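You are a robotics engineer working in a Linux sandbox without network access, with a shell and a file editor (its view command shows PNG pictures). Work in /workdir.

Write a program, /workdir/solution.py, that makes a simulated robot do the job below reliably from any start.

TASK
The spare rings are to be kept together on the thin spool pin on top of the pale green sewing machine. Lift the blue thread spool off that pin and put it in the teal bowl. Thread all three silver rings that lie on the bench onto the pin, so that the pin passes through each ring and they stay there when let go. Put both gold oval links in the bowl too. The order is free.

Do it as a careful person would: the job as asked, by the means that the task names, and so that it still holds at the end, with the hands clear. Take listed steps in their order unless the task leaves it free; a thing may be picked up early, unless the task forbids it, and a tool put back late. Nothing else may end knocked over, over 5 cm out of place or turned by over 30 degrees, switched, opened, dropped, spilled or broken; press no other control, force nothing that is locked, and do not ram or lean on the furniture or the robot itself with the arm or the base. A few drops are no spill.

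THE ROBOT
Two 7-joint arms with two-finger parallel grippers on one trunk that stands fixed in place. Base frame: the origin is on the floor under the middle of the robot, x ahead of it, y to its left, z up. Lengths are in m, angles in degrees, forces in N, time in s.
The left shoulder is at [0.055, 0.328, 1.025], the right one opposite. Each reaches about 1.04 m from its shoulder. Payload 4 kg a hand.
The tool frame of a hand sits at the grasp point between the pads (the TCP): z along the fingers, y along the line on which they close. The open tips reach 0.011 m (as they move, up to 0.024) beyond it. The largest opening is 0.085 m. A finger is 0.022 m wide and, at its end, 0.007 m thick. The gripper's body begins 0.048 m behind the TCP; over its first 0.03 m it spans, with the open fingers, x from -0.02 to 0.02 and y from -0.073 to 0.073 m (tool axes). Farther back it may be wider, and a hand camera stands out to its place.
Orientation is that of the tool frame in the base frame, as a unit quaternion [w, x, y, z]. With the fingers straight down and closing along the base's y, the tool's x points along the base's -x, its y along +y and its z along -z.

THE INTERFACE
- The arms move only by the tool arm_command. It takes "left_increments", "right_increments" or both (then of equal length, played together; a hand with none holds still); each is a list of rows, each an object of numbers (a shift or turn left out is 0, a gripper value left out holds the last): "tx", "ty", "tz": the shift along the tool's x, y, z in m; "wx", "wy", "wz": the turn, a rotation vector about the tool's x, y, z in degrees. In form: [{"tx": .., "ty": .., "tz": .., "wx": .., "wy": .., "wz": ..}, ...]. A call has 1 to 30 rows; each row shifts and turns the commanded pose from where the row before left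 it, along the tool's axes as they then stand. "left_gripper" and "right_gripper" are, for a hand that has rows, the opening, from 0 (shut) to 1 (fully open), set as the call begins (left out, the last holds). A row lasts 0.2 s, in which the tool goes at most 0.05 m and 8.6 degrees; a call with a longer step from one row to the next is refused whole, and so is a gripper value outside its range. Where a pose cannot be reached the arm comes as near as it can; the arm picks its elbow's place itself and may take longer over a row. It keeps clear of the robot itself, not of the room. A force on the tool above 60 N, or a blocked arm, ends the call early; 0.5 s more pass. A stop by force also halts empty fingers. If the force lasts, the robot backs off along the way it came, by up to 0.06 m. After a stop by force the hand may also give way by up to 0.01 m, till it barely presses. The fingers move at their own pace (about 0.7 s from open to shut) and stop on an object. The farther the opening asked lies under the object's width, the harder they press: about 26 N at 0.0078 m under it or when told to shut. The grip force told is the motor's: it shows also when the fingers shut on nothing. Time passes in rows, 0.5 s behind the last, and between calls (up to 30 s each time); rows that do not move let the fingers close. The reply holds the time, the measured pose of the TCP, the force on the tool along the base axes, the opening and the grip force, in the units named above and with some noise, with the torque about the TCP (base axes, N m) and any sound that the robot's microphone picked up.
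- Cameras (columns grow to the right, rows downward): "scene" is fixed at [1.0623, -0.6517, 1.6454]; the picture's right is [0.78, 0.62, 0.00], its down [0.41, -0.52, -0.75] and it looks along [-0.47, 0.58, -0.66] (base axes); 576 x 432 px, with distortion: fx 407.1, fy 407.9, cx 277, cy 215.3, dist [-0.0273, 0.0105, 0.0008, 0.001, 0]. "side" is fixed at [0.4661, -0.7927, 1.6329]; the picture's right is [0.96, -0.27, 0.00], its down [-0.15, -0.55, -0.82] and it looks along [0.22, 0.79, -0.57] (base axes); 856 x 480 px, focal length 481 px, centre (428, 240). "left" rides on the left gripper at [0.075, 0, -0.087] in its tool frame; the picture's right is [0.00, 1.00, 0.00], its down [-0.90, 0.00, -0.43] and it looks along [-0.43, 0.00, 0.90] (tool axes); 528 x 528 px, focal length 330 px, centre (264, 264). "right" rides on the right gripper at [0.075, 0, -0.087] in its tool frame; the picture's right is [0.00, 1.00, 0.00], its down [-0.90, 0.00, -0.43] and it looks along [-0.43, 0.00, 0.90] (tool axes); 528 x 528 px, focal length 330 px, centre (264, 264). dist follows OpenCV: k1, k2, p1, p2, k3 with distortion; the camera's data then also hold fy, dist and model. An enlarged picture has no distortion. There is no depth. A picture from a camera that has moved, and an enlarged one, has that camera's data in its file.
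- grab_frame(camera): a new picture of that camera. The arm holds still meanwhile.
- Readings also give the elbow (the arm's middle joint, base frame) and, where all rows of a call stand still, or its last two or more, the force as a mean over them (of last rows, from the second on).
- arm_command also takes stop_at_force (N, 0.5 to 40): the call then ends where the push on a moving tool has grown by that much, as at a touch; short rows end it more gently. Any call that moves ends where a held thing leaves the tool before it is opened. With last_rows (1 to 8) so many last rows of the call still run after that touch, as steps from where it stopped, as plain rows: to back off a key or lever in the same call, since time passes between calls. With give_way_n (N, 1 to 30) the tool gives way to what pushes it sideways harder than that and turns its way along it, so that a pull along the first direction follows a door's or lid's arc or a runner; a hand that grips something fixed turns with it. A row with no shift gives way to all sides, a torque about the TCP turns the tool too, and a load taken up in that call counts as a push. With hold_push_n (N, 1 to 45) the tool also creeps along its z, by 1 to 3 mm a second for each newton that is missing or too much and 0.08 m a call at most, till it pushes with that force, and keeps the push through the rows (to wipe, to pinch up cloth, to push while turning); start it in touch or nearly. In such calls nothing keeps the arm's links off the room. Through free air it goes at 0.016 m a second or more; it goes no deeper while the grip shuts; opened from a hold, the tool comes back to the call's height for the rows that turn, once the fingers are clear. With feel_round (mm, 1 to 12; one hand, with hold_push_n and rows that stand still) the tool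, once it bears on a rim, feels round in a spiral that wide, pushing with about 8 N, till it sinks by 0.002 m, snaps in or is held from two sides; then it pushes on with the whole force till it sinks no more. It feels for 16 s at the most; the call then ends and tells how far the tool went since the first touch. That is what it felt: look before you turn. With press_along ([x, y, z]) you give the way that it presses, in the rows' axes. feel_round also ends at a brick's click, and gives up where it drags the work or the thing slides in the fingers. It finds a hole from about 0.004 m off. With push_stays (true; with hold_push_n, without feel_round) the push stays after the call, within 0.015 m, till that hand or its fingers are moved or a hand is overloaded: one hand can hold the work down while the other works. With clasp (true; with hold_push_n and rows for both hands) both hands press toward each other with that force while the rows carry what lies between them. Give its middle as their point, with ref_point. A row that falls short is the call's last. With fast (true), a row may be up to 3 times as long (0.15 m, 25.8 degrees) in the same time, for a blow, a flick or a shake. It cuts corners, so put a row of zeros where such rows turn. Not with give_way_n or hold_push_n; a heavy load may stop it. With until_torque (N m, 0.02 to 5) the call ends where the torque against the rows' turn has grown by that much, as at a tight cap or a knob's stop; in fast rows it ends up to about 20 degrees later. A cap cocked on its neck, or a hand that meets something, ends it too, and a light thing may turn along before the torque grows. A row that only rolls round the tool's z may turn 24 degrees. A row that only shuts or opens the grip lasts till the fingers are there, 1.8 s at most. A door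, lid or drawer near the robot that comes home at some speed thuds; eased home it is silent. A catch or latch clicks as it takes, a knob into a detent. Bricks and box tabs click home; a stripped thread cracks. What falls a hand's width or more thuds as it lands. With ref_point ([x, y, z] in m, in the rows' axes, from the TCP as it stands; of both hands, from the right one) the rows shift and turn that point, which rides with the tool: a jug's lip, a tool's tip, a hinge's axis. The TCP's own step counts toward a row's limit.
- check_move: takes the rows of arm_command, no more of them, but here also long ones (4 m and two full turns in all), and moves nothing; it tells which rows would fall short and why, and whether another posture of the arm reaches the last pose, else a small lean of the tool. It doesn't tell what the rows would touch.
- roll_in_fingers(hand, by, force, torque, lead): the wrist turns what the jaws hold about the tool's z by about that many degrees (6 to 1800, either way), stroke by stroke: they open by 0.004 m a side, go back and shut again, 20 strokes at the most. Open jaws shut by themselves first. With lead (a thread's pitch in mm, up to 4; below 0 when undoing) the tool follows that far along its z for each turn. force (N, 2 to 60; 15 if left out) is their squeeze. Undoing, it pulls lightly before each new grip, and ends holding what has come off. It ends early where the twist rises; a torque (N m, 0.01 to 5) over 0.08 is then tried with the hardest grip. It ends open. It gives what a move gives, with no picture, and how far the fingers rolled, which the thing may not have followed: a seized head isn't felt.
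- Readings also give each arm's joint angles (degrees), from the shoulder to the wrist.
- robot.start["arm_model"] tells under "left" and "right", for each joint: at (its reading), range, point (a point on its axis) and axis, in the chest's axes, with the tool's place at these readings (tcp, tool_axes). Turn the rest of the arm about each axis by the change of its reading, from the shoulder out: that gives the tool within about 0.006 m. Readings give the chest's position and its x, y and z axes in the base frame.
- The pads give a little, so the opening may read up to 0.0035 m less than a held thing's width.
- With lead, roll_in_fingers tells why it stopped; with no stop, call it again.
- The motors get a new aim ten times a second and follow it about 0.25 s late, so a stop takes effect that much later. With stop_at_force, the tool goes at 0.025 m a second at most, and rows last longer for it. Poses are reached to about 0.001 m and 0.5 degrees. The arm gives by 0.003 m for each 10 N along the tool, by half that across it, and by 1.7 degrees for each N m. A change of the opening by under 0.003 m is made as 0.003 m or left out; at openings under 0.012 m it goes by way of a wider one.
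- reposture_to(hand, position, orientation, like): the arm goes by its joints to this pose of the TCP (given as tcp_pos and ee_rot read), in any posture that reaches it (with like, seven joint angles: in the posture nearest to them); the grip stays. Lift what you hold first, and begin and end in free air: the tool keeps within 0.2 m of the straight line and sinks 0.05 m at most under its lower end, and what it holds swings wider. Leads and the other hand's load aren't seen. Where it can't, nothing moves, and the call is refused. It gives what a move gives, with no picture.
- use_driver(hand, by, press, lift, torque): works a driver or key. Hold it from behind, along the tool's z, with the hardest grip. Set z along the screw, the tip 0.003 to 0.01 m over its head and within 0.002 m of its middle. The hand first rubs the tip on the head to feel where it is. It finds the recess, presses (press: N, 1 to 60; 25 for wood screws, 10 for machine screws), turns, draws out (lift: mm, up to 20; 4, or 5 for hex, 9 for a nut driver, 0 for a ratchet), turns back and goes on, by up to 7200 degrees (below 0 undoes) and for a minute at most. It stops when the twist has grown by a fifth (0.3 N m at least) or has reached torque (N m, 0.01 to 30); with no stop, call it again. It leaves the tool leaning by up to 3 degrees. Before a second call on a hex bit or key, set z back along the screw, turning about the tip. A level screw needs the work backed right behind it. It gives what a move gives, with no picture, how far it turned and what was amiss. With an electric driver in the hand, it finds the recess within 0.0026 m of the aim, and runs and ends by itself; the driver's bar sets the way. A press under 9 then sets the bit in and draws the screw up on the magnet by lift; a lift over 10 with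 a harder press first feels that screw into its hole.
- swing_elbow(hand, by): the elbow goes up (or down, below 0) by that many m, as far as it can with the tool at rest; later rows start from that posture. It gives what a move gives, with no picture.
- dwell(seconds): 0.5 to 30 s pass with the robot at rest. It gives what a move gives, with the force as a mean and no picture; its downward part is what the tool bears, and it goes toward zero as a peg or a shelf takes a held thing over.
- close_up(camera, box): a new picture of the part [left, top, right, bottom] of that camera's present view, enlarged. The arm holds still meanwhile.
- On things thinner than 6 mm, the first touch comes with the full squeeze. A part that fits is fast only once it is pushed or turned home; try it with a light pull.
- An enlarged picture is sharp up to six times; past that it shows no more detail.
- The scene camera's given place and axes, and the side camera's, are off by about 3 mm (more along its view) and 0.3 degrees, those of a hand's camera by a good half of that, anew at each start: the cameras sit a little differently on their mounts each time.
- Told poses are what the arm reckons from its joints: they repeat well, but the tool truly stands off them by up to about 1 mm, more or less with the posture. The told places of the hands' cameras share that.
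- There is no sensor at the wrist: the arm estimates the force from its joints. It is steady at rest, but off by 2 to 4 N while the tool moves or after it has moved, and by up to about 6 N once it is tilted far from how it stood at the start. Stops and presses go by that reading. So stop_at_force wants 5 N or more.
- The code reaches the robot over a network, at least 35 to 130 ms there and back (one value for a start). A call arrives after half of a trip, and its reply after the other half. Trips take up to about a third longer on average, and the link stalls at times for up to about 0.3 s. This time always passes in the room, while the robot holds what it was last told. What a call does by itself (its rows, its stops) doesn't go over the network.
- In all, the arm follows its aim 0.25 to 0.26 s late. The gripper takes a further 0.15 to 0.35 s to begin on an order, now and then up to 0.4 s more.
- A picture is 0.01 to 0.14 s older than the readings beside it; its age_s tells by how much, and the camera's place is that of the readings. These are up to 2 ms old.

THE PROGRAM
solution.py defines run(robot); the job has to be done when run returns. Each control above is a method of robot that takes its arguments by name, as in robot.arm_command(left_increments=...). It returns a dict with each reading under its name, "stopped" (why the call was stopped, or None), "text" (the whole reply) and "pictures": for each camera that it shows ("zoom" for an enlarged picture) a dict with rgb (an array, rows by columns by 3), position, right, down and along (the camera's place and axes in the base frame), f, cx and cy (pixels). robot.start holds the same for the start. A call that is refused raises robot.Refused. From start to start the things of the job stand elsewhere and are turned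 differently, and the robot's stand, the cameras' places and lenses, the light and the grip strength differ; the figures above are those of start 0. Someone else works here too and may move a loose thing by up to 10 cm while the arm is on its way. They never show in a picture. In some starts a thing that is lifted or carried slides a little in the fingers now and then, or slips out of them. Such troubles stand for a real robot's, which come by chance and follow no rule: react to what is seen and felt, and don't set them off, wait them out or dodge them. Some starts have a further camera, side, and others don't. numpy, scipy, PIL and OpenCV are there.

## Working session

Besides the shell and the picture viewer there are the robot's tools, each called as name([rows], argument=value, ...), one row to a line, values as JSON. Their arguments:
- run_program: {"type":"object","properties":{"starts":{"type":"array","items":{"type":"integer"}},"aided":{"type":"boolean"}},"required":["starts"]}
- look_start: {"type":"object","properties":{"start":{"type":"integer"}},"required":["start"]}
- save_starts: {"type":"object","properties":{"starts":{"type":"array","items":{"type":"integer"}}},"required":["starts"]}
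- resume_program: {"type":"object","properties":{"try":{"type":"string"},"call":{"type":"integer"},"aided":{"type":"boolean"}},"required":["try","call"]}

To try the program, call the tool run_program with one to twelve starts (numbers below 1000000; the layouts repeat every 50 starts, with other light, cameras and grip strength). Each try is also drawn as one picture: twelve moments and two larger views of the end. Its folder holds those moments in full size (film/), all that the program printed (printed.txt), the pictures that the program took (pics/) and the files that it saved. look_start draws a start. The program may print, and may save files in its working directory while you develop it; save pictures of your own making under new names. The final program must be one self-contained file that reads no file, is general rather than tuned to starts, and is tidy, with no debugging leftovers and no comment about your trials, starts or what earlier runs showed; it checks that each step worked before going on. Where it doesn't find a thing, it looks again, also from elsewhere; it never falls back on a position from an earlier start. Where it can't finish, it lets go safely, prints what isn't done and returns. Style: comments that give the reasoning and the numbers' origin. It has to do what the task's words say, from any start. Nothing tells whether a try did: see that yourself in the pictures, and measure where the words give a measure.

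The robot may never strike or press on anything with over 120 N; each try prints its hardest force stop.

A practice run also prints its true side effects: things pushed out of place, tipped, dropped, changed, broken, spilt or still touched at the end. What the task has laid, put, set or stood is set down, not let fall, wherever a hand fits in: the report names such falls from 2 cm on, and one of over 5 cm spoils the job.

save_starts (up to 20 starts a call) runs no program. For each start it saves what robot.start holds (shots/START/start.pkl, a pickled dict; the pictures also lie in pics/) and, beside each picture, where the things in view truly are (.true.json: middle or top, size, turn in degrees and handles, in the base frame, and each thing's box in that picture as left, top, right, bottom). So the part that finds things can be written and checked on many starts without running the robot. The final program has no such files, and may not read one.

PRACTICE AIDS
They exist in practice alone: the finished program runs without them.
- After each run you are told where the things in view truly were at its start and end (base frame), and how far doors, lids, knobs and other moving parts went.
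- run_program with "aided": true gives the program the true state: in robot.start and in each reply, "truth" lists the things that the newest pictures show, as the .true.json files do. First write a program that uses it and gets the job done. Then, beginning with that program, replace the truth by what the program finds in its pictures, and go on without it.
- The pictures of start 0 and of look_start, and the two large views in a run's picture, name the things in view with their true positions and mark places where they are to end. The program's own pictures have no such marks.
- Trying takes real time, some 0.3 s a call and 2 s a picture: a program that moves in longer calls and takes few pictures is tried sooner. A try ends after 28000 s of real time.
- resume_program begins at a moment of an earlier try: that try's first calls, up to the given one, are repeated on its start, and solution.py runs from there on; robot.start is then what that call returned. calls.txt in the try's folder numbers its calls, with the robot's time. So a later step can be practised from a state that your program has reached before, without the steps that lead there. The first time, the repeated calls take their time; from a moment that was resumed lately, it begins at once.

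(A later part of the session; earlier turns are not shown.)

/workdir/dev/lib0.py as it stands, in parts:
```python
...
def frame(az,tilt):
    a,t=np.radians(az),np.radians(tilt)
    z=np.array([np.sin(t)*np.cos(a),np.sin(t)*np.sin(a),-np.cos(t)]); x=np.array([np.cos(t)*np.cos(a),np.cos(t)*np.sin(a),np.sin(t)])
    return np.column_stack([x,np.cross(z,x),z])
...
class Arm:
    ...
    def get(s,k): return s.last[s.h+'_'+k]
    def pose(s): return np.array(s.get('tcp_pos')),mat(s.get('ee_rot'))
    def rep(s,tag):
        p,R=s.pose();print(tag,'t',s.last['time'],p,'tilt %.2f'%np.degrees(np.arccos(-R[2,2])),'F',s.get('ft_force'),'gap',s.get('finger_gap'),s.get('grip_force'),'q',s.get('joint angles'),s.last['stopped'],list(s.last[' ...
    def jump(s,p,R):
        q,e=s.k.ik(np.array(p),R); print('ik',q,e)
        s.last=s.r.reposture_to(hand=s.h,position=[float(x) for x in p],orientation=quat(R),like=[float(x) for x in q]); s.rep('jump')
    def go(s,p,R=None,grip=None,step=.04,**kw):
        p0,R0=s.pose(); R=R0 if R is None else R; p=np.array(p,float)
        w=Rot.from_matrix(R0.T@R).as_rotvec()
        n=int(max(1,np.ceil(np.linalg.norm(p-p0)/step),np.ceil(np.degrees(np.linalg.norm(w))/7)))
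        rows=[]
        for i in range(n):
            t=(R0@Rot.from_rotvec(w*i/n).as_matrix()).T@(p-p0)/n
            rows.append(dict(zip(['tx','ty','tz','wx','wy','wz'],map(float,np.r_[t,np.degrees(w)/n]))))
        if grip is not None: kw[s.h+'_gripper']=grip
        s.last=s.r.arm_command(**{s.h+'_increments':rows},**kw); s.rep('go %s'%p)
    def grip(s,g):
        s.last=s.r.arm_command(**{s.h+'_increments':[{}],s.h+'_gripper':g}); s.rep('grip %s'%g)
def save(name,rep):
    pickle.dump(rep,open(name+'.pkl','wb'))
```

run_program(starts=[0], aided=true)

```text
start 0: the program ran to its end; ended at 90 s after 65 calls; force stops 0; side effects: none; picture: runs/005_start0/film.png
truly, at the start (base frame, m): thread spool middle [0.885, -0.05, 1.092], turned -90.0 degrees; bowl middle [0.557, 0.167, 0.831], turned -84.0 degrees; harness ring middle [0.874, -0.283, 0.803], turned -85.0 degrees; spool pin top [0.885, -0.05, 1.07], turned -90.0 degrees; harness ring middle [0.623, -0.192, 0.803], turned 32.0 degrees; harness ring middle [0.764, -0.273, 0.803], turned -154.0 degrees; hook link middle [0.562, 0.03, 0.802], turned 57.0 degrees; hook link middle [0.677, 0.199, 0.802], turned 29.0 degrees
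truly, at the end (base frame, m): thread spool middle [0.885, -0.05, 1.092], turned -90.0 degrees; bowl middle [0.557, 0.167, 0.831], turned -84.0 degrees; harness ring middle [0.874, -0.283, 0.803], turned -85.0 degrees; spool pin top [0.885, -0.05, 1.07], turned -90.0 degrees; harness ring middle [0.623, -0.192, 0.803], turned 32.0 degrees; harness ring middle [0.764, -0.273, 0.803], turned -154.0 degrees; hook link middle [0.562, 0.03, 0.802], turned 57.0 degrees; hook link middle [0.677, 0.199, 0.802], turned 29.0 degrees; unsewn rosette middle [0.675, -0.371, 0.805], turned -90.0 degrees; unsewn rosette middle [0.674, -0.5, 0.805], turned -90.0 degrees; entry card middle [0.925, -0.42, 0.801], turned -90.0 degrees; sewing machine start button middle [0.822, -0.075, 0.9], slid to -0.0 (shut 0.0, open 0.003); ribbon drawer middle [0.707, -0.047, 0.684], slid to 0.0 (shut 0.0, open 0.34); sewing machine hand wheel middle [0.885, -0.159, 1.02], turned to -0.0 degrees (shut 0.0, open 360.0); ink pad middle [1.065, -0.39, 0.807], turned -90.0 degrees; entry stamp middle [1.065, -0.25, 0.84], turned -90.0 degrees
truly, parts that move: sewing machine hand wheel turns from 0 (shut) to 360 (open) degrees: -0 at the start, -0 to -0 on the way, -0 at the end; sewing machine start button slides from 0 (shut) to 3 (open) mm: -0 at the start, -0 to -0 on the way, -0 at the end; ribbon drawer slides from 0 (shut) to 340 (open) mm: 0 at the start, 0 to 0 on the way, 0 at the end; felt drawer slides from 0 (shut) to 340 (open) mm: 0 at the start, 0 to 0 on the way, 0 at the end
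, 1.2, -0.9] gap 0.0553 0.0 q [-0.3, 39.9, -0.3, 101.5, 0.9, 8.8, -0.5] None []
go [ 0.68  -0.33   0.838] t 74.2 [ 0.6794 -0.33    0.8376] tilt 29.91 F [1.2, 2.2, -0.6] gap 0.0432 0.0 q [0.1, 39.4, 0.2, 101.5, 0.7, 9.2, -0.9] None []
rows [0, 0, 0] x3 t 75.3 [ 0.6795 -0.3301  0.8376] tilt 29.91 F [1.1, 2.1, -0.6] gap 0.0432 0.0 q [0.1, 39.4, 0.2, 101.5, 0.7, 9.2, -0.9] None []
rows [0, 0, -0.001] x30 t 77.8 [ 0.6803 -0.3297  0.8322] tilt 29.91 F [0.5, 1.6, 0.5] gap 0.0432 0.1 q [0.2, 40.0, 0.3, 101.5, 0.7, 8.6, -1.0] stopped in row 9 (right hand): the force on the tool changed by as much as was asked; the commanded pose now lies on the row's line, as far along as the tool got []
rows [0, 0, 0] x3 t 78.9 [ 0.6804 -0.3298  0.8324] tilt 29.91 F [0.5, 1.8, 0.4] gap 0.0432 0.0 q [0.2, 40.0, 0.2, 101.5, 0.7, 8.5, -0.9] None []
rows [0, 0, 0.001] x1 t 79.7 [ 0.6795 -0.3306  0.8334] tilt 29.91 F [0.6, 2.0, 0.0] gap 0.0432 0.0 q [0.0, 39.8, 0.2, 101.7, 0.8, 8.6, -0.9] None []
rows [0, 0, 0.001] x1 t 80.4 [ 0.6795 -0.3305  0.8342] tilt 29.91 F [0.6, 1.5, -0.1] gap 0.0432 0.0 q [0.1, 39.7, 0.2, 101.6, 0.8, 8.7, -0.9] None []
rows [0, 0, 0.001] x1 t 81.2 [ 0.6796 -0.3302  0.8357] tilt 29.91 F [0.6, 1.4, -0.6] gap 0.0432 0.1 q [0.1, 39.6, 0.2, 101.6, 0.8, 8.9, -0.9] None []
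go [ 0.68  -0.33   0.838] t 82.4 [ 0.6804 -0.3298  0.8376] tilt 30.27 F [0.8, 1.5, -0.6] gap 0.0252 0.2 q [-1.0, 39.5, -1.0, 101.7, 0.9, 8.5, -0.2] None []
rows [0, 0, 0] x3 t 83.6 [ 0.6803 -0.3298  0.8375] tilt 30.27 F [0.7, 1.6, -0.5] gap 0.0252 0.0 q [-1.0, 39.5, -1.0, 101.7, 0.9, 8.5, -0.2] None []
rows [0, 0, -0.001] x30 t 86.2 [ 0.6804 -0.3299  0.8308] tilt 30.27 F [1.0, 1.2, 0.6] gap 0.0252 0.1 q [-0.9, 40.2, -0.9, 101.9, 0.9, 7.6, -0.3] stopped in row 11 (right hand): the force on the tool changed by as much as was asked; the commanded pose now lies on the row's line, as far along as the tool got []
rows [0, 0, 0] x3 t 87.4 [ 0.6805 -0.3298  0.8309] tilt 30.27 F [1.0, 1.3, 0.1] gap 0.0252 0.1 q [-1.0, 40.2, -0.9, 101.9, 0.9, 7.6, -0.2] None []
rows [0, 0, 0.001] x1 t 88.2 [ 0.6805 -0.3299  0.8318] tilt 30.27 F [1.3, 1.2, -0.2] gap 0.0252 0.1 q [-1.0, 40.1, -0.9, 101.9, 0.9, 7.7, -0.2] None []
rows [0, 0, 0.001] x1 t 88.9 [ 0.6806 -0.33    0.833 ] tilt 30.27 F [1.0, 1.1, -0.2] gap 0.0252 0.1 q [-1.0, 40.0, -0.9, 101.9, 0.9, 7.9, -0.2] None []
rows [0, 0, 0.001] x1 t 89.7 [ 0.6806 -0.3299  0.8341] tilt 30.27 F [0.5, 1.2, -0.6] gap 0.0252 0.0 q [-1.0, 39.9, -0.9, 101.8, 0.9, 8.0, -0.2] None []
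```

```bash
cd /workdir; d=$(ls -d runs/* | tail -1); cat $d/printed.txt | grep -v "^left\|^chest" | sed 's/ q \[.*\] \(None\|[a-z]\)/ \1/' | cut -c1-260
```

```text
ik [-0.1762 26.7022  0.     80.1597  0.0012 73.1351  0.1801] 5.314013409785094e-07
jump t 8.4 [ 0.5497 -0.3299  0.9995] tilt 0.16 F [1.4, 1.2, 0.0] gap 0.0852 0.1 None []
go [ 0.68 -0.33  0.85] t 10.7 [ 0.6799 -0.3302  0.8506] tilt 0.36 F [1.0, 0.3, -0.6] gap 0.0852 0.0 None []
rows [0, 0, 0] x1 t 12.2 [ 0.6798 -0.3302  0.8506] tilt 0.36 F [1.1, 0.2, -0.7] gap 0.0852 0.0 None []
rows [0, 0, 0] x1 t 12.9 [ 0.6798 -0.3302  0.8506] tilt 0.36 F [1.1, 0.2, -0.6] gap 0.0852 0.1 None []
rows [0, 0, 0] x1 t 13.7 [ 0.6798 -0.3302  0.8506] tilt 0.36 F [1.0, 0.4, -0.6] gap 0.0852 0.0 None []
rows [0, 0, 0.01] x1 t 14.4 [ 0.6794 -0.3304  0.8603] tilt 0.36 F [0.9, 1.2, -1.0] gap 0.0852 0.0 None []
rows [0, 0, 0] x3 t 15.6 [ 0.6794 -0.3304  0.8603] tilt 0.36 F [1.2, 1.1, -0.6] gap 0.0852 0.0 None []
rows [0, 0, -0.01] x1 t 16.3 [ 0.6797 -0.3304  0.85  ] tilt 0.36 F [0.6, 1.3, -0.1] gap 0.0852 0.2 None []
rows [0, 0, 0] x3 t 17.4 [ 0.6797 -0.3304  0.8502] tilt 0.36 F [0.6, 1.4, -0.2] gap 0.0852 0.1 None []
go [ 0.68  -0.33   0.838] t 18.2 [ 0.6798 -0.3296  0.8385] tilt 0.47 F [1.1, 0.3, 0.0] gap 0.0852 0.0 None []
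rows [0, 0, 0] x3 t 19.4 [ 0.6797 -0.3298  0.8381] tilt 0.46 F [0.9, 0.3, -0.4] gap 0.0852 0.1 None []
rows [0, 0, -0.001] x30 t 24.8 [ 0.6809 -0.3297  0.8188] tilt 0.16 F [0.2, 0.4, 0.9] gap 0.0852 0.5 stopped in row 24 (right hand): the force on the tool changed by as much as was asked; the commanded pose now lies on the row's line, as far along as the tool g
time: 24.8
right_tcp_pos: [0.6809, -0.3297, 0.8188]
right_ee_rot: [0.001, 1.0, -0.002, 0.001]
right_ft_force: [0.2, 0.4, 0.9]
right_ft_torque: [-0.17, 0.02, 0.12]
right_finger_gap: 0.0852
right_grip_force: 0.5
right_joint angles: [-0.1, 54.1, -0.1, 63.1, 0.2, 62.8, -0.2]
right_elbow: [0.4011, -0.3361, 1.272]
right joints allow a turn about the tool's z of: [200.0, -200.0]
stopped in row 24 (right hand): the force on the tool changed by as much as was asked; the commanded pose now lies on the row's line, as far along as the tool got
rows [0, 0, 0] x3 t 26.0 [ 0.6809 -0.33    0.819 ] tilt 0.16 F [0.5, 0.4, 0.8] gap 0.0857 0.4 None []
rows [0, 0, 0.001] x1 t 26.7 [ 0.6808 -0.3299  0.8193] tilt 0.11 F [0.2, 0.2, 0.1] gap 0.0852 0.7 None []
solution.py:37: RuntimeWarning: invalid value encountered in arccos
  p,R=s.pose();print(tag,'t',s.last['time'],p,'tilt %.2f'%np.degrees(np.arccos(-R[2,2])),'F',s.get('ft_force'),'gap',s.get('finger_gap'),s.get('grip_force'),'q',s.get('joint angles'),s.last['stopped'],list(s.last['pictures']))
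rows [0, 0, 0.001] x1 t 27.4 [ 0.6803 -0.3301  0.8204] tilt nan F [0.1, 0.0, -0.7] gap 0.0852 0.1 None []
rows [0, 0, 0.001] x1 t 28.2 [ 0.6804 -0.3306  0.8214] tilt 0.11 F [0.3, -0.3, -1.6] gap 0.0852 0.0 None []
go [ 0.68  -0.33   0.838] t 29.4 [ 0.6797 -0.3288  0.8375] tilt 0.11 F [0.0, -0.5, -0.9] gap 0.0553 0.1 None []
rows [0, 0, 0] x3 t 30.6 [ 0.6796 -0.3288  0.8374] tilt 0.11 F [0.0, -0.5, -0.9] gap 0.0553 0.1 None []
rows [0, 0, -0.001] x30 t 33.9 [ 0.6798 -0.3291  0.8284] tilt 0.16 F [0.0, 0.2, 1.1] gap 0.0553 0.1 stopped in row 14 (right hand): the force on the tool changed by as much as was asked; the commanded pose now lies on the row's line, as far along as the tool g
rows [0, 0, 0] x3 t 35.1 [ 0.6798 -0.3291  0.8284] tilt 0.11 F [0.2, 0.4, 1.5] gap 0.0553 0.0 None []
rows [0, 0, 0.001] x1 t 35.9 [ 0.6797 -0.3291  0.8287] tilt 0.11 F [0.5, 0.0, 0.5] gap 0.0553 0.1 None []
rows [0, 0, 0.001] x1 t 36.6 [ 0.6796 -0.3291  0.8295] tilt nan F [0.1, -0.1, -0.6] gap 0.0553 0.2 None []
rows [0, 0, 0.001] x1 t 37.4 [ 0.6797 -0.3291  0.8305] tilt 0.11 F [0.0, 0.0, -1.2] gap 0.0553 0.1 None []
go [ 0.68  -0.33   0.838] t 38.6 [ 0.6803 -0.3302  0.8379] tilt 0.11 F [1.2, 0.1, -1.0] gap 0.0423 0.0 None []
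rows [0, 0, 0] x3 t 39.8 [ 0.6803 -0.3302  0.8379] tilt 0.11 F [1.1, 0.0, -1.0] gap 0.0423 0.1 None []
rows [0, 0, -0.001] x30 t 42.2 [ 0.6804 -0.3303  0.8315] tilt 0.00 F [0.3, -0.2, -0.7] gap 0.0423 0.2 stopped in row 10 (right hand): the force on the tool changed by as much as was asked; the commanded pose now lies on the row's line, as far along as the tool
rows [0, 0, 0] x3 t 43.4 [ 0.6805 -0.3303  0.8317] tilt 0.11 F [0.4, -0.1, -0.6] gap 0.0423 0.4 None []
rows [0, 0, 0.001] x1 t 44.1 [ 0.6803 -0.3302  0.8326] tilt 0.11 F [0.1, 0.1, -1.2] gap 0.0423 0.1 None []
rows [0, 0, 0.001] x1 t 44.9 [ 0.6806 -0.3302  0.8341] tilt 0.16 F [0.5, -0.1, -1.6] gap 0.0423 0.1 None []
rows [0, 0, 0.001] x1 t 45.6 [ 0.6798 -0.3308  0.8349] tilt 0.16 F [0.5, 0.2, -1.9] gap 0.0423 0.2 None []
go [ 0.68  -0.33   0.838] t 46.9 [ 0.6804 -0.3293  0.8372] tilt 0.16 F [-0.3, 0.5, -1.7] gap 0.0252 0.1 None []
rows [0, 0, 0] x3 t 48.0 [ 0.6804 -0.3293  0.8372] tilt 0.16 F [-0.5, 0.5, -1.9] gap 0.0252 0.0 None []
rows [0, 0, -0.001] x30 t 50.5 [ 0.6807 -0.3297  0.8322] tilt 0.11 F [0.2, 0.8, 0.3] gap 0.0252 0.0 stopped in row 9 (right hand): the force on the tool changed by as much as was asked; the commanded pose now lies on the row's line, as far along as the tool go
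rows [0, 0, 0] x3 t 51.6 [ 0.6807 -0.3296  0.8323] tilt 0.11 F [0.2, 0.8, 0.4] gap 0.0252 0.4 None []
rows [0, 0, 0.001] x1 t 52.4 [ 0.6802 -0.3292  0.8325] tilt 0.11 F [0.8, 0.0, -0.7] gap 0.0257 0.5 None []
rows [0, 0, 0.001] x1 t 53.1 [ 0.6798 -0.3293  0.8337] tilt 0.11 F [0.2, 0.4, -1.6] gap 0.0252 0.0 None []
rows [0, 0, 0.001] x1 t 53.8 [ 0.68   -0.3293  0.8351] tilt 0.16 F [0.1, 0.6, -2.1] gap 0.0252 0.0 None []
go [ 0.68  -0.33   0.838] t 55.4 [ 0.6803 -0.3299  0.838 ] tilt 29.91 F [1.9, 1.0, -1.0] gap 0.0852 0.1 None []
rows [0, 0, 0] x3 t 56.5 [ 0.6805 -0.3299  0.8377] tilt 29.80 F [1.8, 1.2, -1.0] gap 0.0852 0.0 None []
rows [0, 0, -0.001] x30 t 61.0 [ 0.6805 -0.3305  0.8205] tilt 29.80 F [1.4, 2.8, 0.7] gap 0.0852 0.1 stopped in row 20 (right hand): the force on the tool changed by as much as was asked; the commanded pose now lies on the row's line, as far along as the tool 
time: 61.0
right_tcp_pos: [0.6805, -0.3305, 0.8205]
right_ee_rot: [0.001, 0.966, 0.002, 0.257]
right_ft_force: [1.4, 2.8, 0.7]
right_ft_torque: [-0.4, 0.19, -0.07]
right_finger_gap: 0.0852
right_grip_force: 0.1
right_joint angles: [-0.4, 41.4, -0.3, 101.8, 1.0, 7.0, -0.4]
right_elbow: [0.3379, -0.3369, 1.341]
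right joints allow a turn about the tool's z of: [240.0, -240.0]
stopped in row 20 (right hand): the force on the tool changed by as much as was asked; the commanded pose now lies on the row's line, as far along as the tool got
rows [0, 0, 0] x3 t 62.1 [ 0.6806 -0.3305  0.8206] tilt 29.80 F [1.7, 2.8, 0.9] gap 0.0852 0.2 None []
rows [0, 0, 0.001] x1 t 62.9 [ 0.6807 -0.3305  0.8216] tilt 29.91 F [1.6, 2.6, 0.5] gap 0.0852 0.2 None []
rows [0, 0, 0.001] x1 t 63.6 [ 0.6802 -0.3297  0.8229] tilt 29.91 F [2.1, 2.2, -0.5] gap 0.0852 0.1 None []
rows [0, 0, 0.001] x1 t 64.4 [ 0.6805 -0.3307  0.8237] tilt 29.80 F [1.6, 2.6, -0.9] gap 0.0852 0.0 None []
go [ 0.68  -0.33   0.838] t 65.6 [ 0.6797 -0.3294  0.838 ] tilt 29.80 F [1.4, 1.5, -1.4] gap 0.0553 0.1 None []
rows [0, 0, 0] x3 t 66.8 [ 0.6797 -0.3294  0.838 ] tilt 29.80 F [1.4, 1.3, -1.4] gap 0.0553 0.0 None []
rows [0, 0, -0.001] x30 t 69.6 [ 0.6805 -0.3291  0.8304] tilt 29.80 F [1.3, 1.0, -0.5] gap 0.0553 0.1 stopped in row 11 (right hand): the force on the tool changed by as much as was asked; the commanded pose now lies on the row's line, as far along as the tool
rows [0, 0, 0] x3 t 70.7 [ 0.6806 -0.3291  0.8305] tilt 29.80 F [1.8, 0.9, -0.5] gap 0.0553 0.1 None []
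rows [0, 0, 0.001] x1 t 71.5 [ 0.6806 -0.3294  0.8317] tilt 29.91 F [1.5, 1.3, -0.7] gap 0.0553 0.1 None []
rows [0, 0, 0.001] x1 t 72.2 [ 0.6805 -0.3293  0.8327] tilt 29.91 F [1.6, 1.3, -0.7] gap 0.0553 0.1 None []
rows [0, 0, 0.001] x1 t 73.0 [ 0.6803 -0.3293  0.8339] tilt 29.91 F [1.2, 1.2, -0.9] gap 0.0553 0.0 None []
go [ 0.68  -0.33   0.838] t 74.2 [ 0.6794 -0.33    0.8376] tilt 29.91 F [1.2, 2.2, -0.6] gap 0.0432 0.0 None []
rows [0, 0, 0] x3 t 75.3 [ 0.6795 -0.3301  0.8376] tilt 29.91 F [1.1, 2.1, -0.6] gap 0.0432 0.0 None []
rows [0, 0, -0.001] x30 t 77.8 [ 0.6803 -0.3297  0.8322] tilt 29.91 F [0.5, 1.6, 0.5] gap 0.0432 0.1 stopped in row 9 (right hand): the force on the tool changed by as much as was asked; the commanded pose now lies on the row's line, as far along as the tool g
rows [0, 0, 0] x3 t 78.9 [ 0.6804 -0.3298  0.8324] tilt 29.91 F [0.5, 1.8, 0.4] gap 0.0432 0.0 None []
rows [0, 0, 0.001] x1 t 79.7 [ 0.6795 -0.3306  0.8334] tilt 29.91 F [0.6, 2.0, 0.0] gap 0.0432 0.0 None []
rows [0, 0, 0.001] x1 t 80.4 [ 0.6795 -0.3305  0.8342] tilt 29.91 F [0.6, 1.5, -0.1] gap 0.0432 0.0 None []
rows [0, 0, 0.001] x1 t 81.2 [ 0.6796 -0.3302  0.8357] tilt 29.91 F [0.6, 1.4, -0.6] gap 0.0432 0.1 None []
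go [ 0.68  -0.33   0.838] t 82.4 [ 0.6804 -0.3298  0.8376] tilt 30.27 F [0.8, 1.5, -0.6] gap 0.0252 0.2 None []
rows [0, 0, 0] x3 t 83.6 [ 0.6803 -0.3298  0.8375] tilt 30.27 F [0.7, 1.6, -0.5] gap 0.0252 0.0 None []
rows [0, 0, -0.001] x30 t 86.2 [ 0.6804 -0.3299  0.8308] tilt 30.27 F [1.0, 1.2, 0.6] gap 0.0252 0.1 stopped in row 11 (right hand): the force on the tool changed by as much as was asked; the commanded pose now lies on the row's line, as far along as the tool 
rows [0, 0, 0] x3 t 87.4 [ 0.6805 -0.3298  0.8309] tilt 30.27 F [1.0, 1.3, 0.1] gap 0.0252 0.1 None []
rows [0, 0, 0.001] x1 t 88.2 [ 0.6805 -0.3299  0.8318] tilt 30.27 F [1.3, 1.2, -0.2] gap 0.0252 0.1 None []
rows [0, 0, 0.001] x1 t 88.9 [ 0.6806 -0.33    0.833 ] tilt 30.27 F [1.0, 1.1, -0.2] gap 0.0252 0.1 None []
rows [0, 0, 0.001] x1 t 89.7 [ 0.6806 -0.3299  0.8341] tilt 30.27 F [0.5, 1.2, -0.6] gap 0.0252 0.0 None []
```

```bash
cd /workdir; cat > dev/ov.py <<'E'
import numpy as np, json, cv2, itertools
def load(f):
    c=json.load(open(f.replace('.png','.json')))
    c={k:(np.array(v) if isinstance(v,list) else v) for k,v in c.items()}
    c['rgb']=cv2.imread(f)[:,:,::-1].copy(); return c
def proj(c,P):
    d=np.asarray(P,float)-c['position']; z=d@c['along']; x=d@c['right']/z; y=d@c['down']/z
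    if 'dist' in c:
        k1,k2,p1,p2,k3=c['dist']; r=x*x+y*y; g=1+k1*r+k2*r*r+k3*r**3
        x,y=x*g+2*p1*x*y+p2*(r+2*x*x),y*g+p1*(r+2*y*y)+2*p2*x*y
    return np.stack([c['cx']+c['f']*x,c['cy']+c.get('fy',c['f'])*y],-1),z
def ray(c,u,v):
    d=c['along']+c['right']*(u-c['cx'])/c['f']+c['down']*(v-c['cy'])/c.get('fy',c['f']); return d/np.linalg.norm(d)
def tri(obs):
    A=np.zeros((3,3));b=np.zeros(3)
    for c,u,v in obs:
        d=ray(c,u,v);M=np.eye(3)-np.outer(d,d);A+=M;b+=M@c['position']
    return np.linalg.solve(A,b)
def onz(c,u,v,z):
    d=ray(c,u,v); return c['position']+d*(z-c['position'][2])/d[2]
def draw(c,boxes,pin,yaw,s=2):
    im=cv2.resize(c['rgb'],None,fx=s,fy=s,interpolation=cv2.INTER_CUBIC)
    a=np.radians(yaw);R=np.array([[np.cos(a),-np.sin(a),0],[np.sin(a),np.cos(a),0],[0,0,1]])
    for b in boxes:
        C=np.array(list(itertools.product(b[0:2],b[2:4],b[4:6])))@R.T+[pin[0],pin[1],0]
        for i in range(8):
            for k in (1,2,4):
                if not i&k:
                    L=np.linspace(C[i],C[i|k],40);uv,z=proj(c,L);ok=(z>0.05)&(np.abs(uv).max(1)<2000)
                    if ok.sum()>1: cv2.polylines(im,[(uv[ok]*s*16).astype(np.int32)],False,(255,0,0),1,cv2.LINE_AA,4)
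    return im
E
cat > /tmp/a.py <<'E'
import sys; sys.path.insert(0,'/workdir/dev')
from ov import *
B=[(-.09,.09,-.1,.3,.8,.84),(-.06,.06,-.095,.005,.84,1.07),(-.045,.045,0,.3,.98,1.07),(-.05,.05,.225,.3,.92,1.07),(-.045,.045,-.122,-.097,.975,1.065),(-.39,.28,-2,.42,.8,.8)]
ims=[draw(load(f'/workdir/runs/004_start0/pics/{n}_zoom.png'),B,(.885,-.05),0) for n in ['004','006','009','011']]
cv2.imwrite('/tmp/m.png',np.vstack([np.hstack(ims[:2]),np.hstack(ims[2:])])[:,:,::-1])
E
python3 /tmp/a.py
```

```text
(no output)
```

View /tmp/m.png

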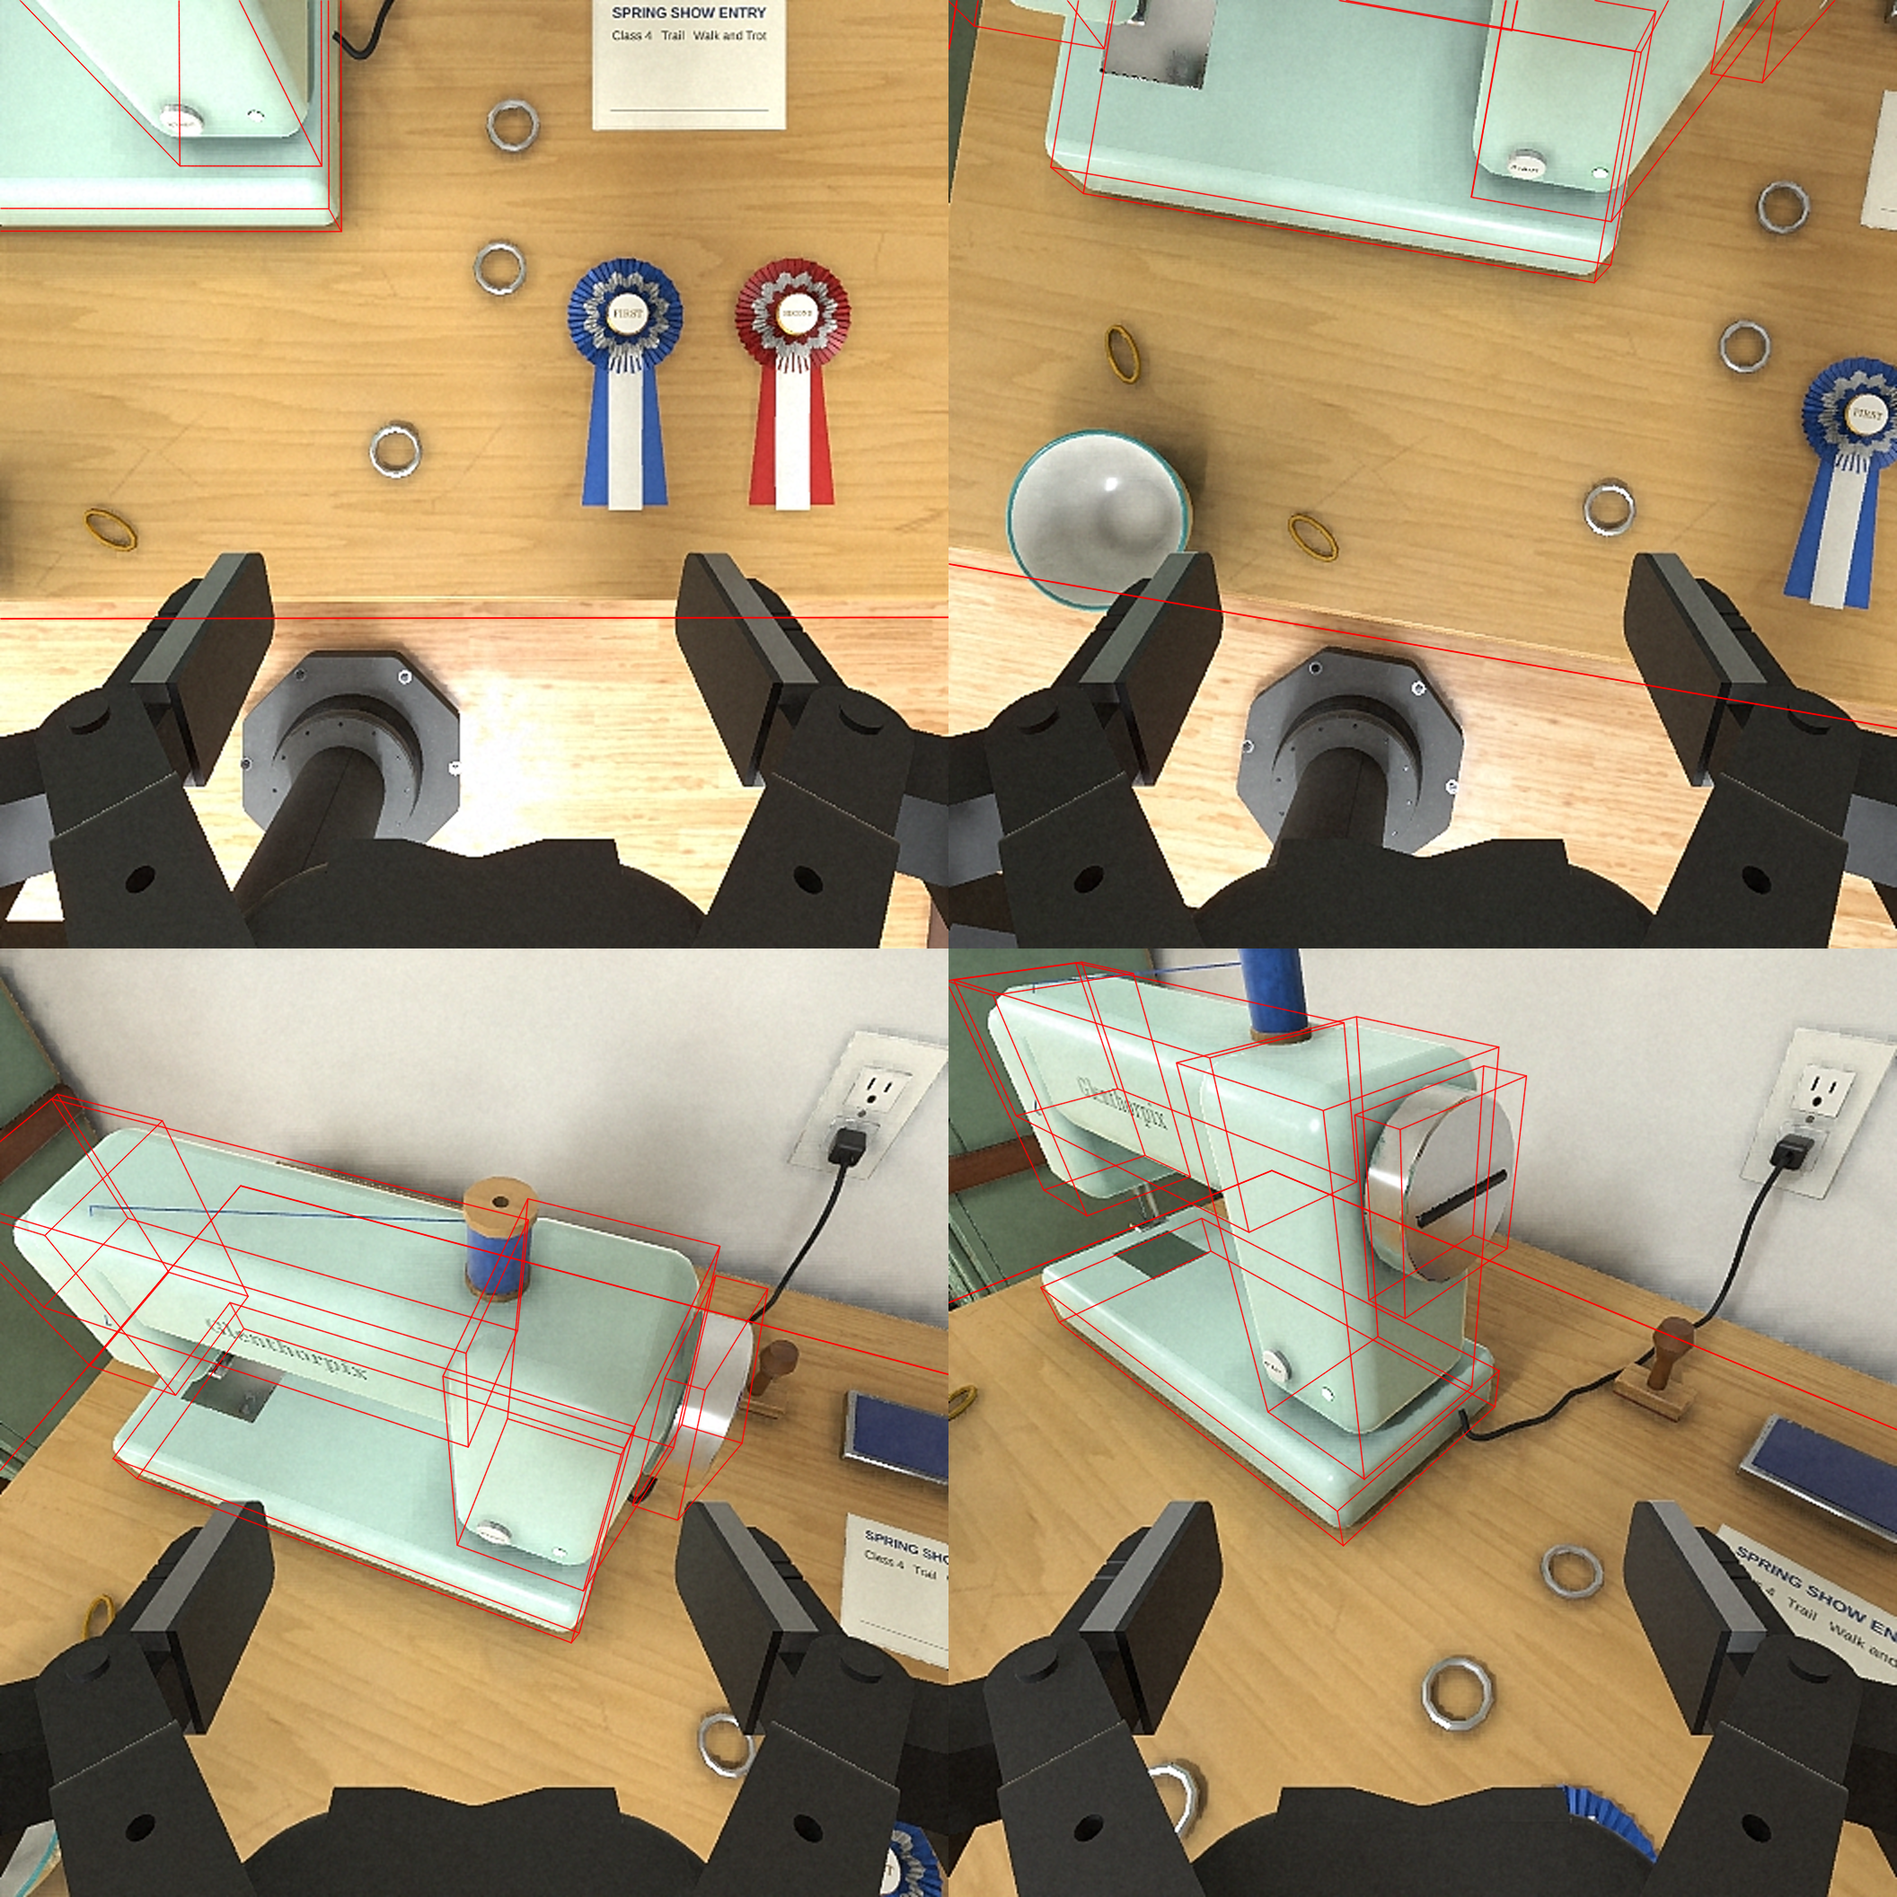

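```bash
cd /workdir; cat > /tmp/a.py <<'E'
import sys; sys.path.insert(0,'/workdir/dev')
from ov import *
B=[(-.09,.09,-.1,.3,.8,.85),(-.375,.325,-2,.41,.8,.8),(-.2,.35,.55,1.5,0,2.0),(.18,.35,-.95,-.35,1.15,1.55)]
ims=[]
for s,cam in [(0,'side'),(22,'side'),(28,'side'),(23,'side'),(5,'scene'),(10,'scene')]:
    t=[x for x in json.load(open(f'/workdir/shots/{s}/pics/000_scene.true.json'))['things'] if x['name']=='spool pin'][0]
    im=draw(load(f'/workdir/shots/{s}/pics/000_{cam}.png'),B,t['top'],t['yaw']+90,s=1.25)
    W=np.zeros((600,1070,3),np.uint8);W[:im.shape[0],:im.shape[1]]=im;ims.append(W)
cv2.imwrite('/tmp/m.png',np.vstack([np.hstack(ims[i:i+2]) for i in (0,2,4)])[:,:,::-1])
E
python3 /tmp/a.py
```

```text
(no output)
```

View /tmp/m.png

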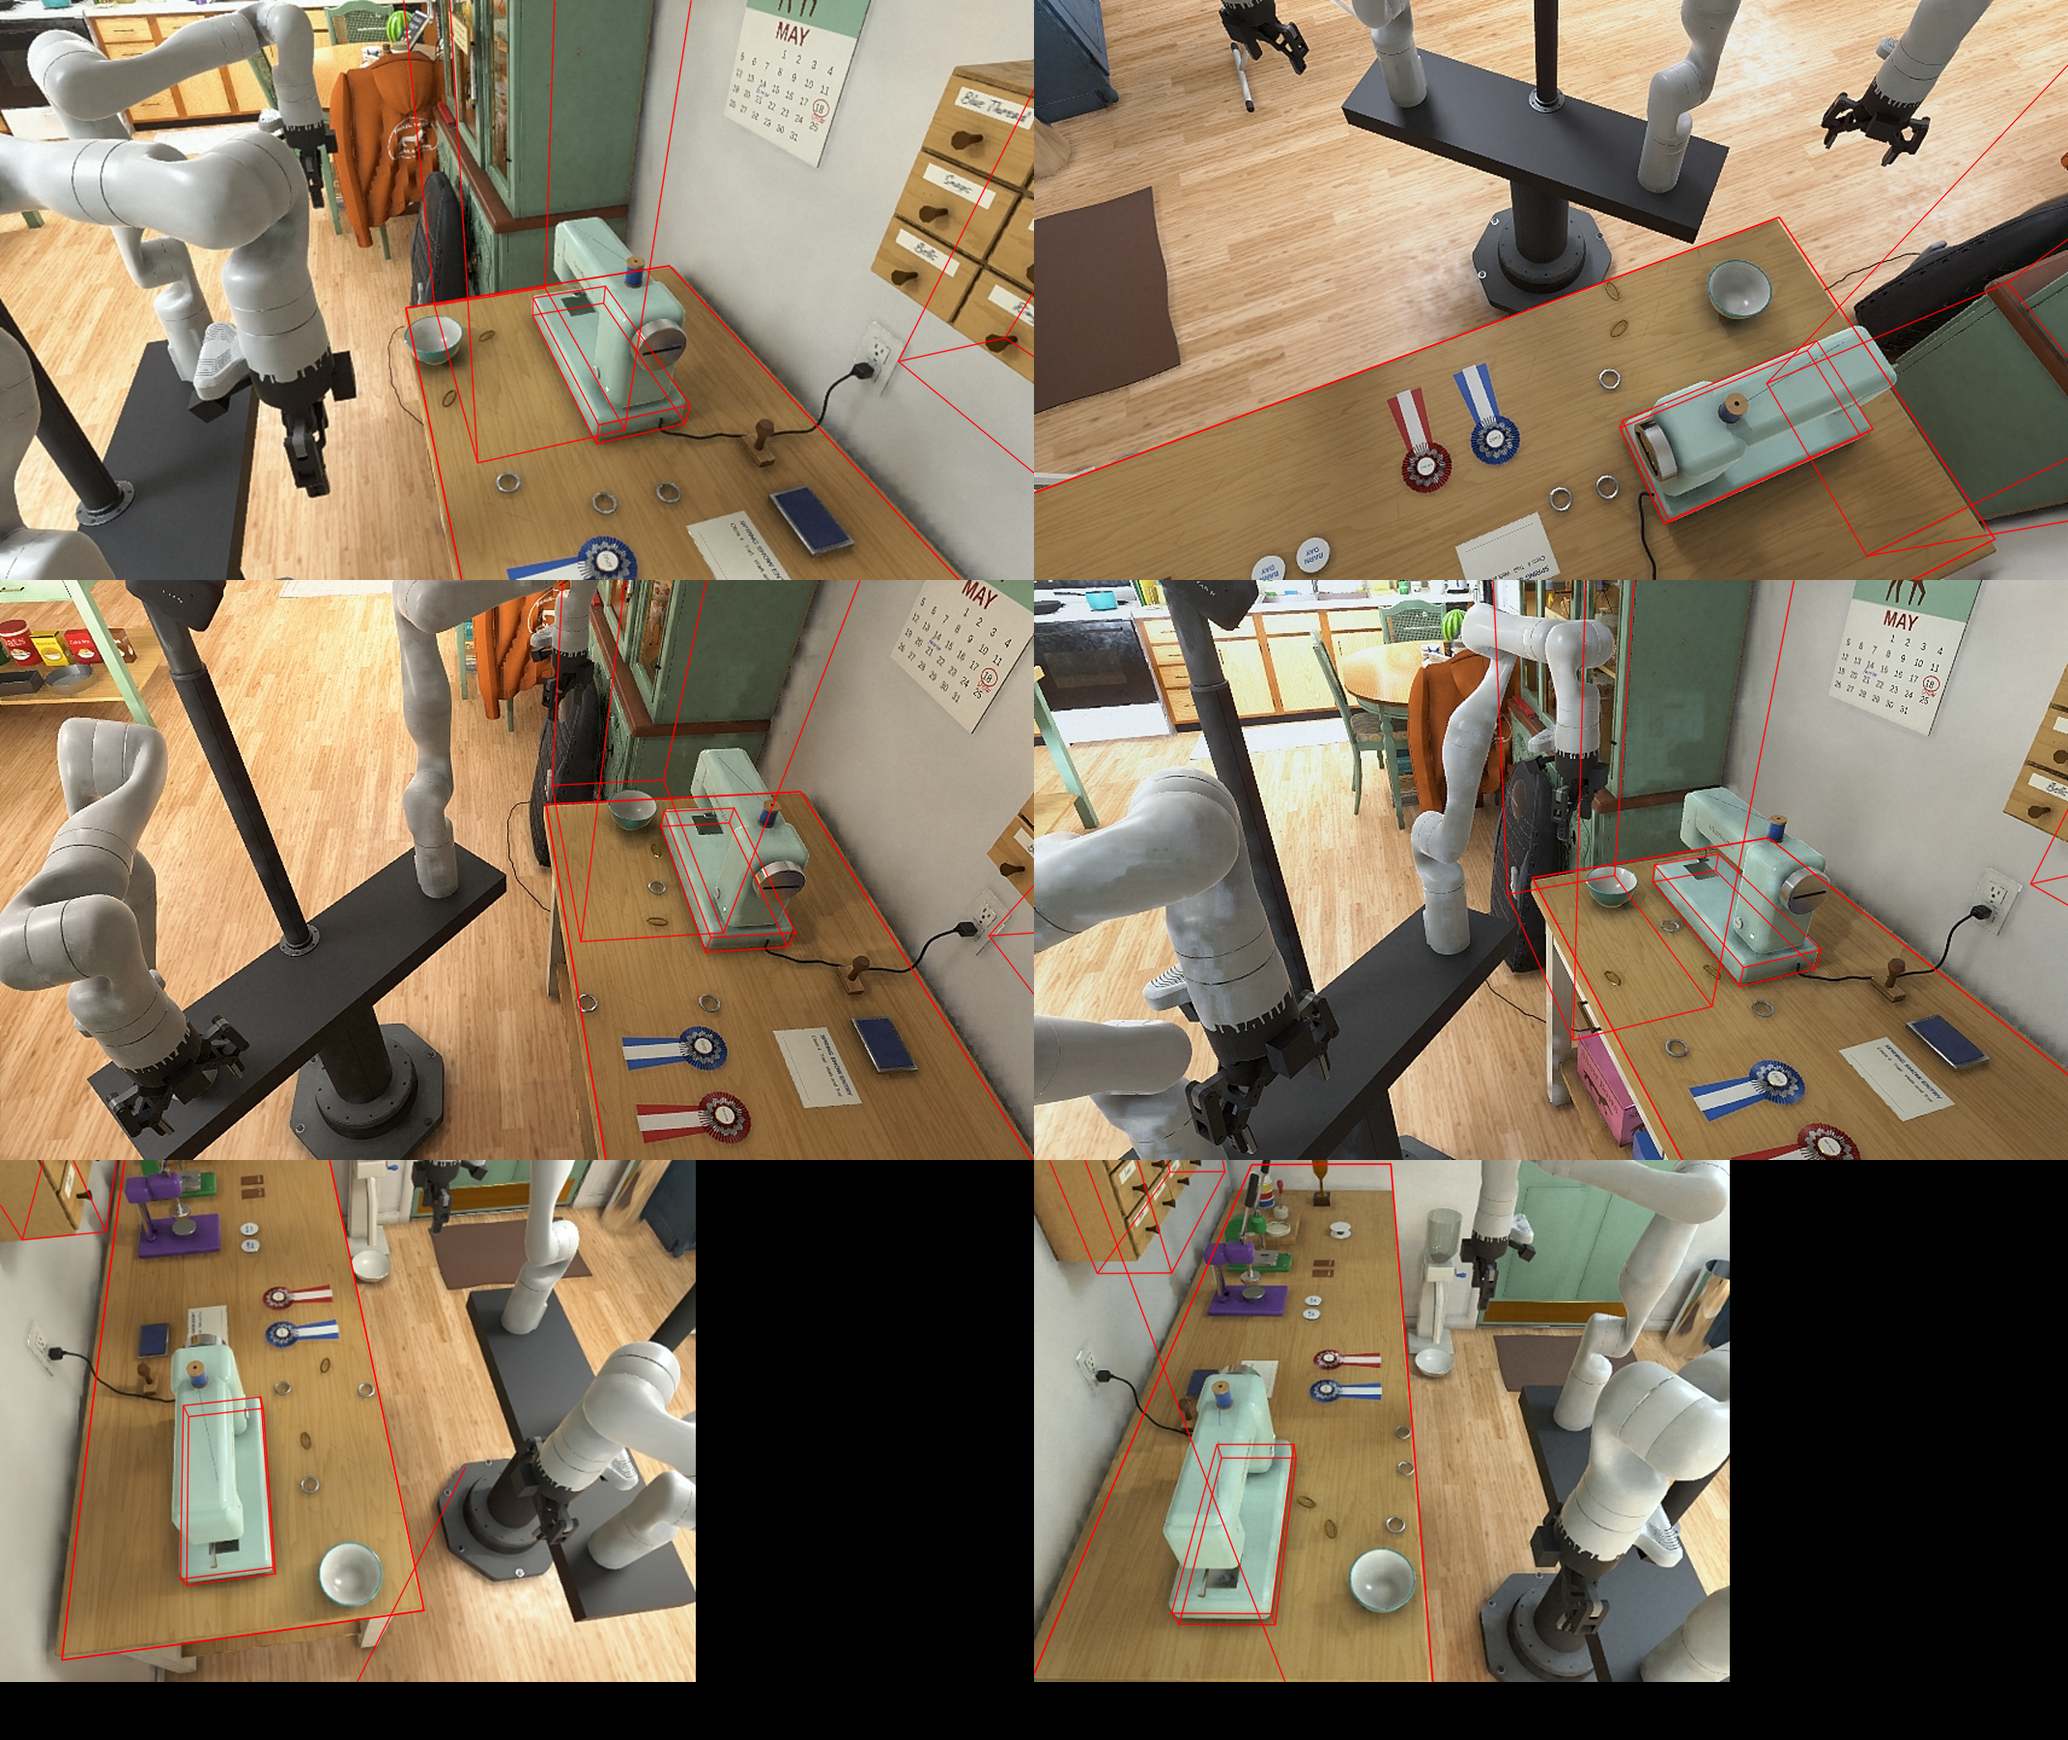

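```bash
cd /workdir; python3 - <<'E'
s=open('dev/lib0.py').read()
s=s.replace("np.arccos(-R[2,2])","np.arccos(min(1,-R[2,2]))")
s=s.replace("s.n=0\n","s.n=0;s.cmd=s.pose()\n")
s=s.replace("like=[float(x) for x in q]); s.rep('jump')","like=[float(x) for x in q]); s.rep('jump'); s.cmd=(np.array(p,float),R)")
s=s.replace("p0,R0=s.pose(); R=R0","p0,R0=s.cmd; R=R0")
s=s.replace("s.rep('go %s'%p)","s.rep('go %s'%p); s.cmd=s.pose() if s.last['stopped'] else (p,R)")
s=s.replace("s.last['stopped'],list(s.last['pictures']))","(s.last['stopped'] or '')[:70])")
open('dev/lib0.py','w').write(s)
E
cat dev/lib0.py > solution.py; cat >> solution.py <<'E'
import json
def run(robot):
    a=Arm(robot,'right'); b=Arm(robot,'left')
    a.jump([0.55,-0.2,1.1],frame(0,0))
    # left camera looks along -y
    b.jump([0.5,0.3,1.15],frame(0,25))
    R=frame(-80,105)
    try:
        b.jump([0.45,0.15,1.15],R)
    except Exception as e: print(e)
    k=0
    for az in [0,90]:
      for g in [1,.65,.35]:
        a.go([0.55,-0.15,1.12],frame(az,0),grip=g); a.grip(g)
        r=robot.close_up(camera='left',box=[64,0,464,400]); r['pose']=a.pose(); save('g%d'%k,r); k+=1
    a.go([0.6,-0.1,0.9],frame(20,0))
    for tilt in [0,20,40]:
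      for g in [1,0.8,0.65,0.5,0.3,0]:
        a.go([0.62,-0.09,0.832],frame(20,tilt),grip=g); a.grip(g)
        a.go([0.62,-0.09,0.803],step=.001,stop_at_force=5)
        a.go([0.62,-0.09,0.832])
E
```

```text
(no output)
```

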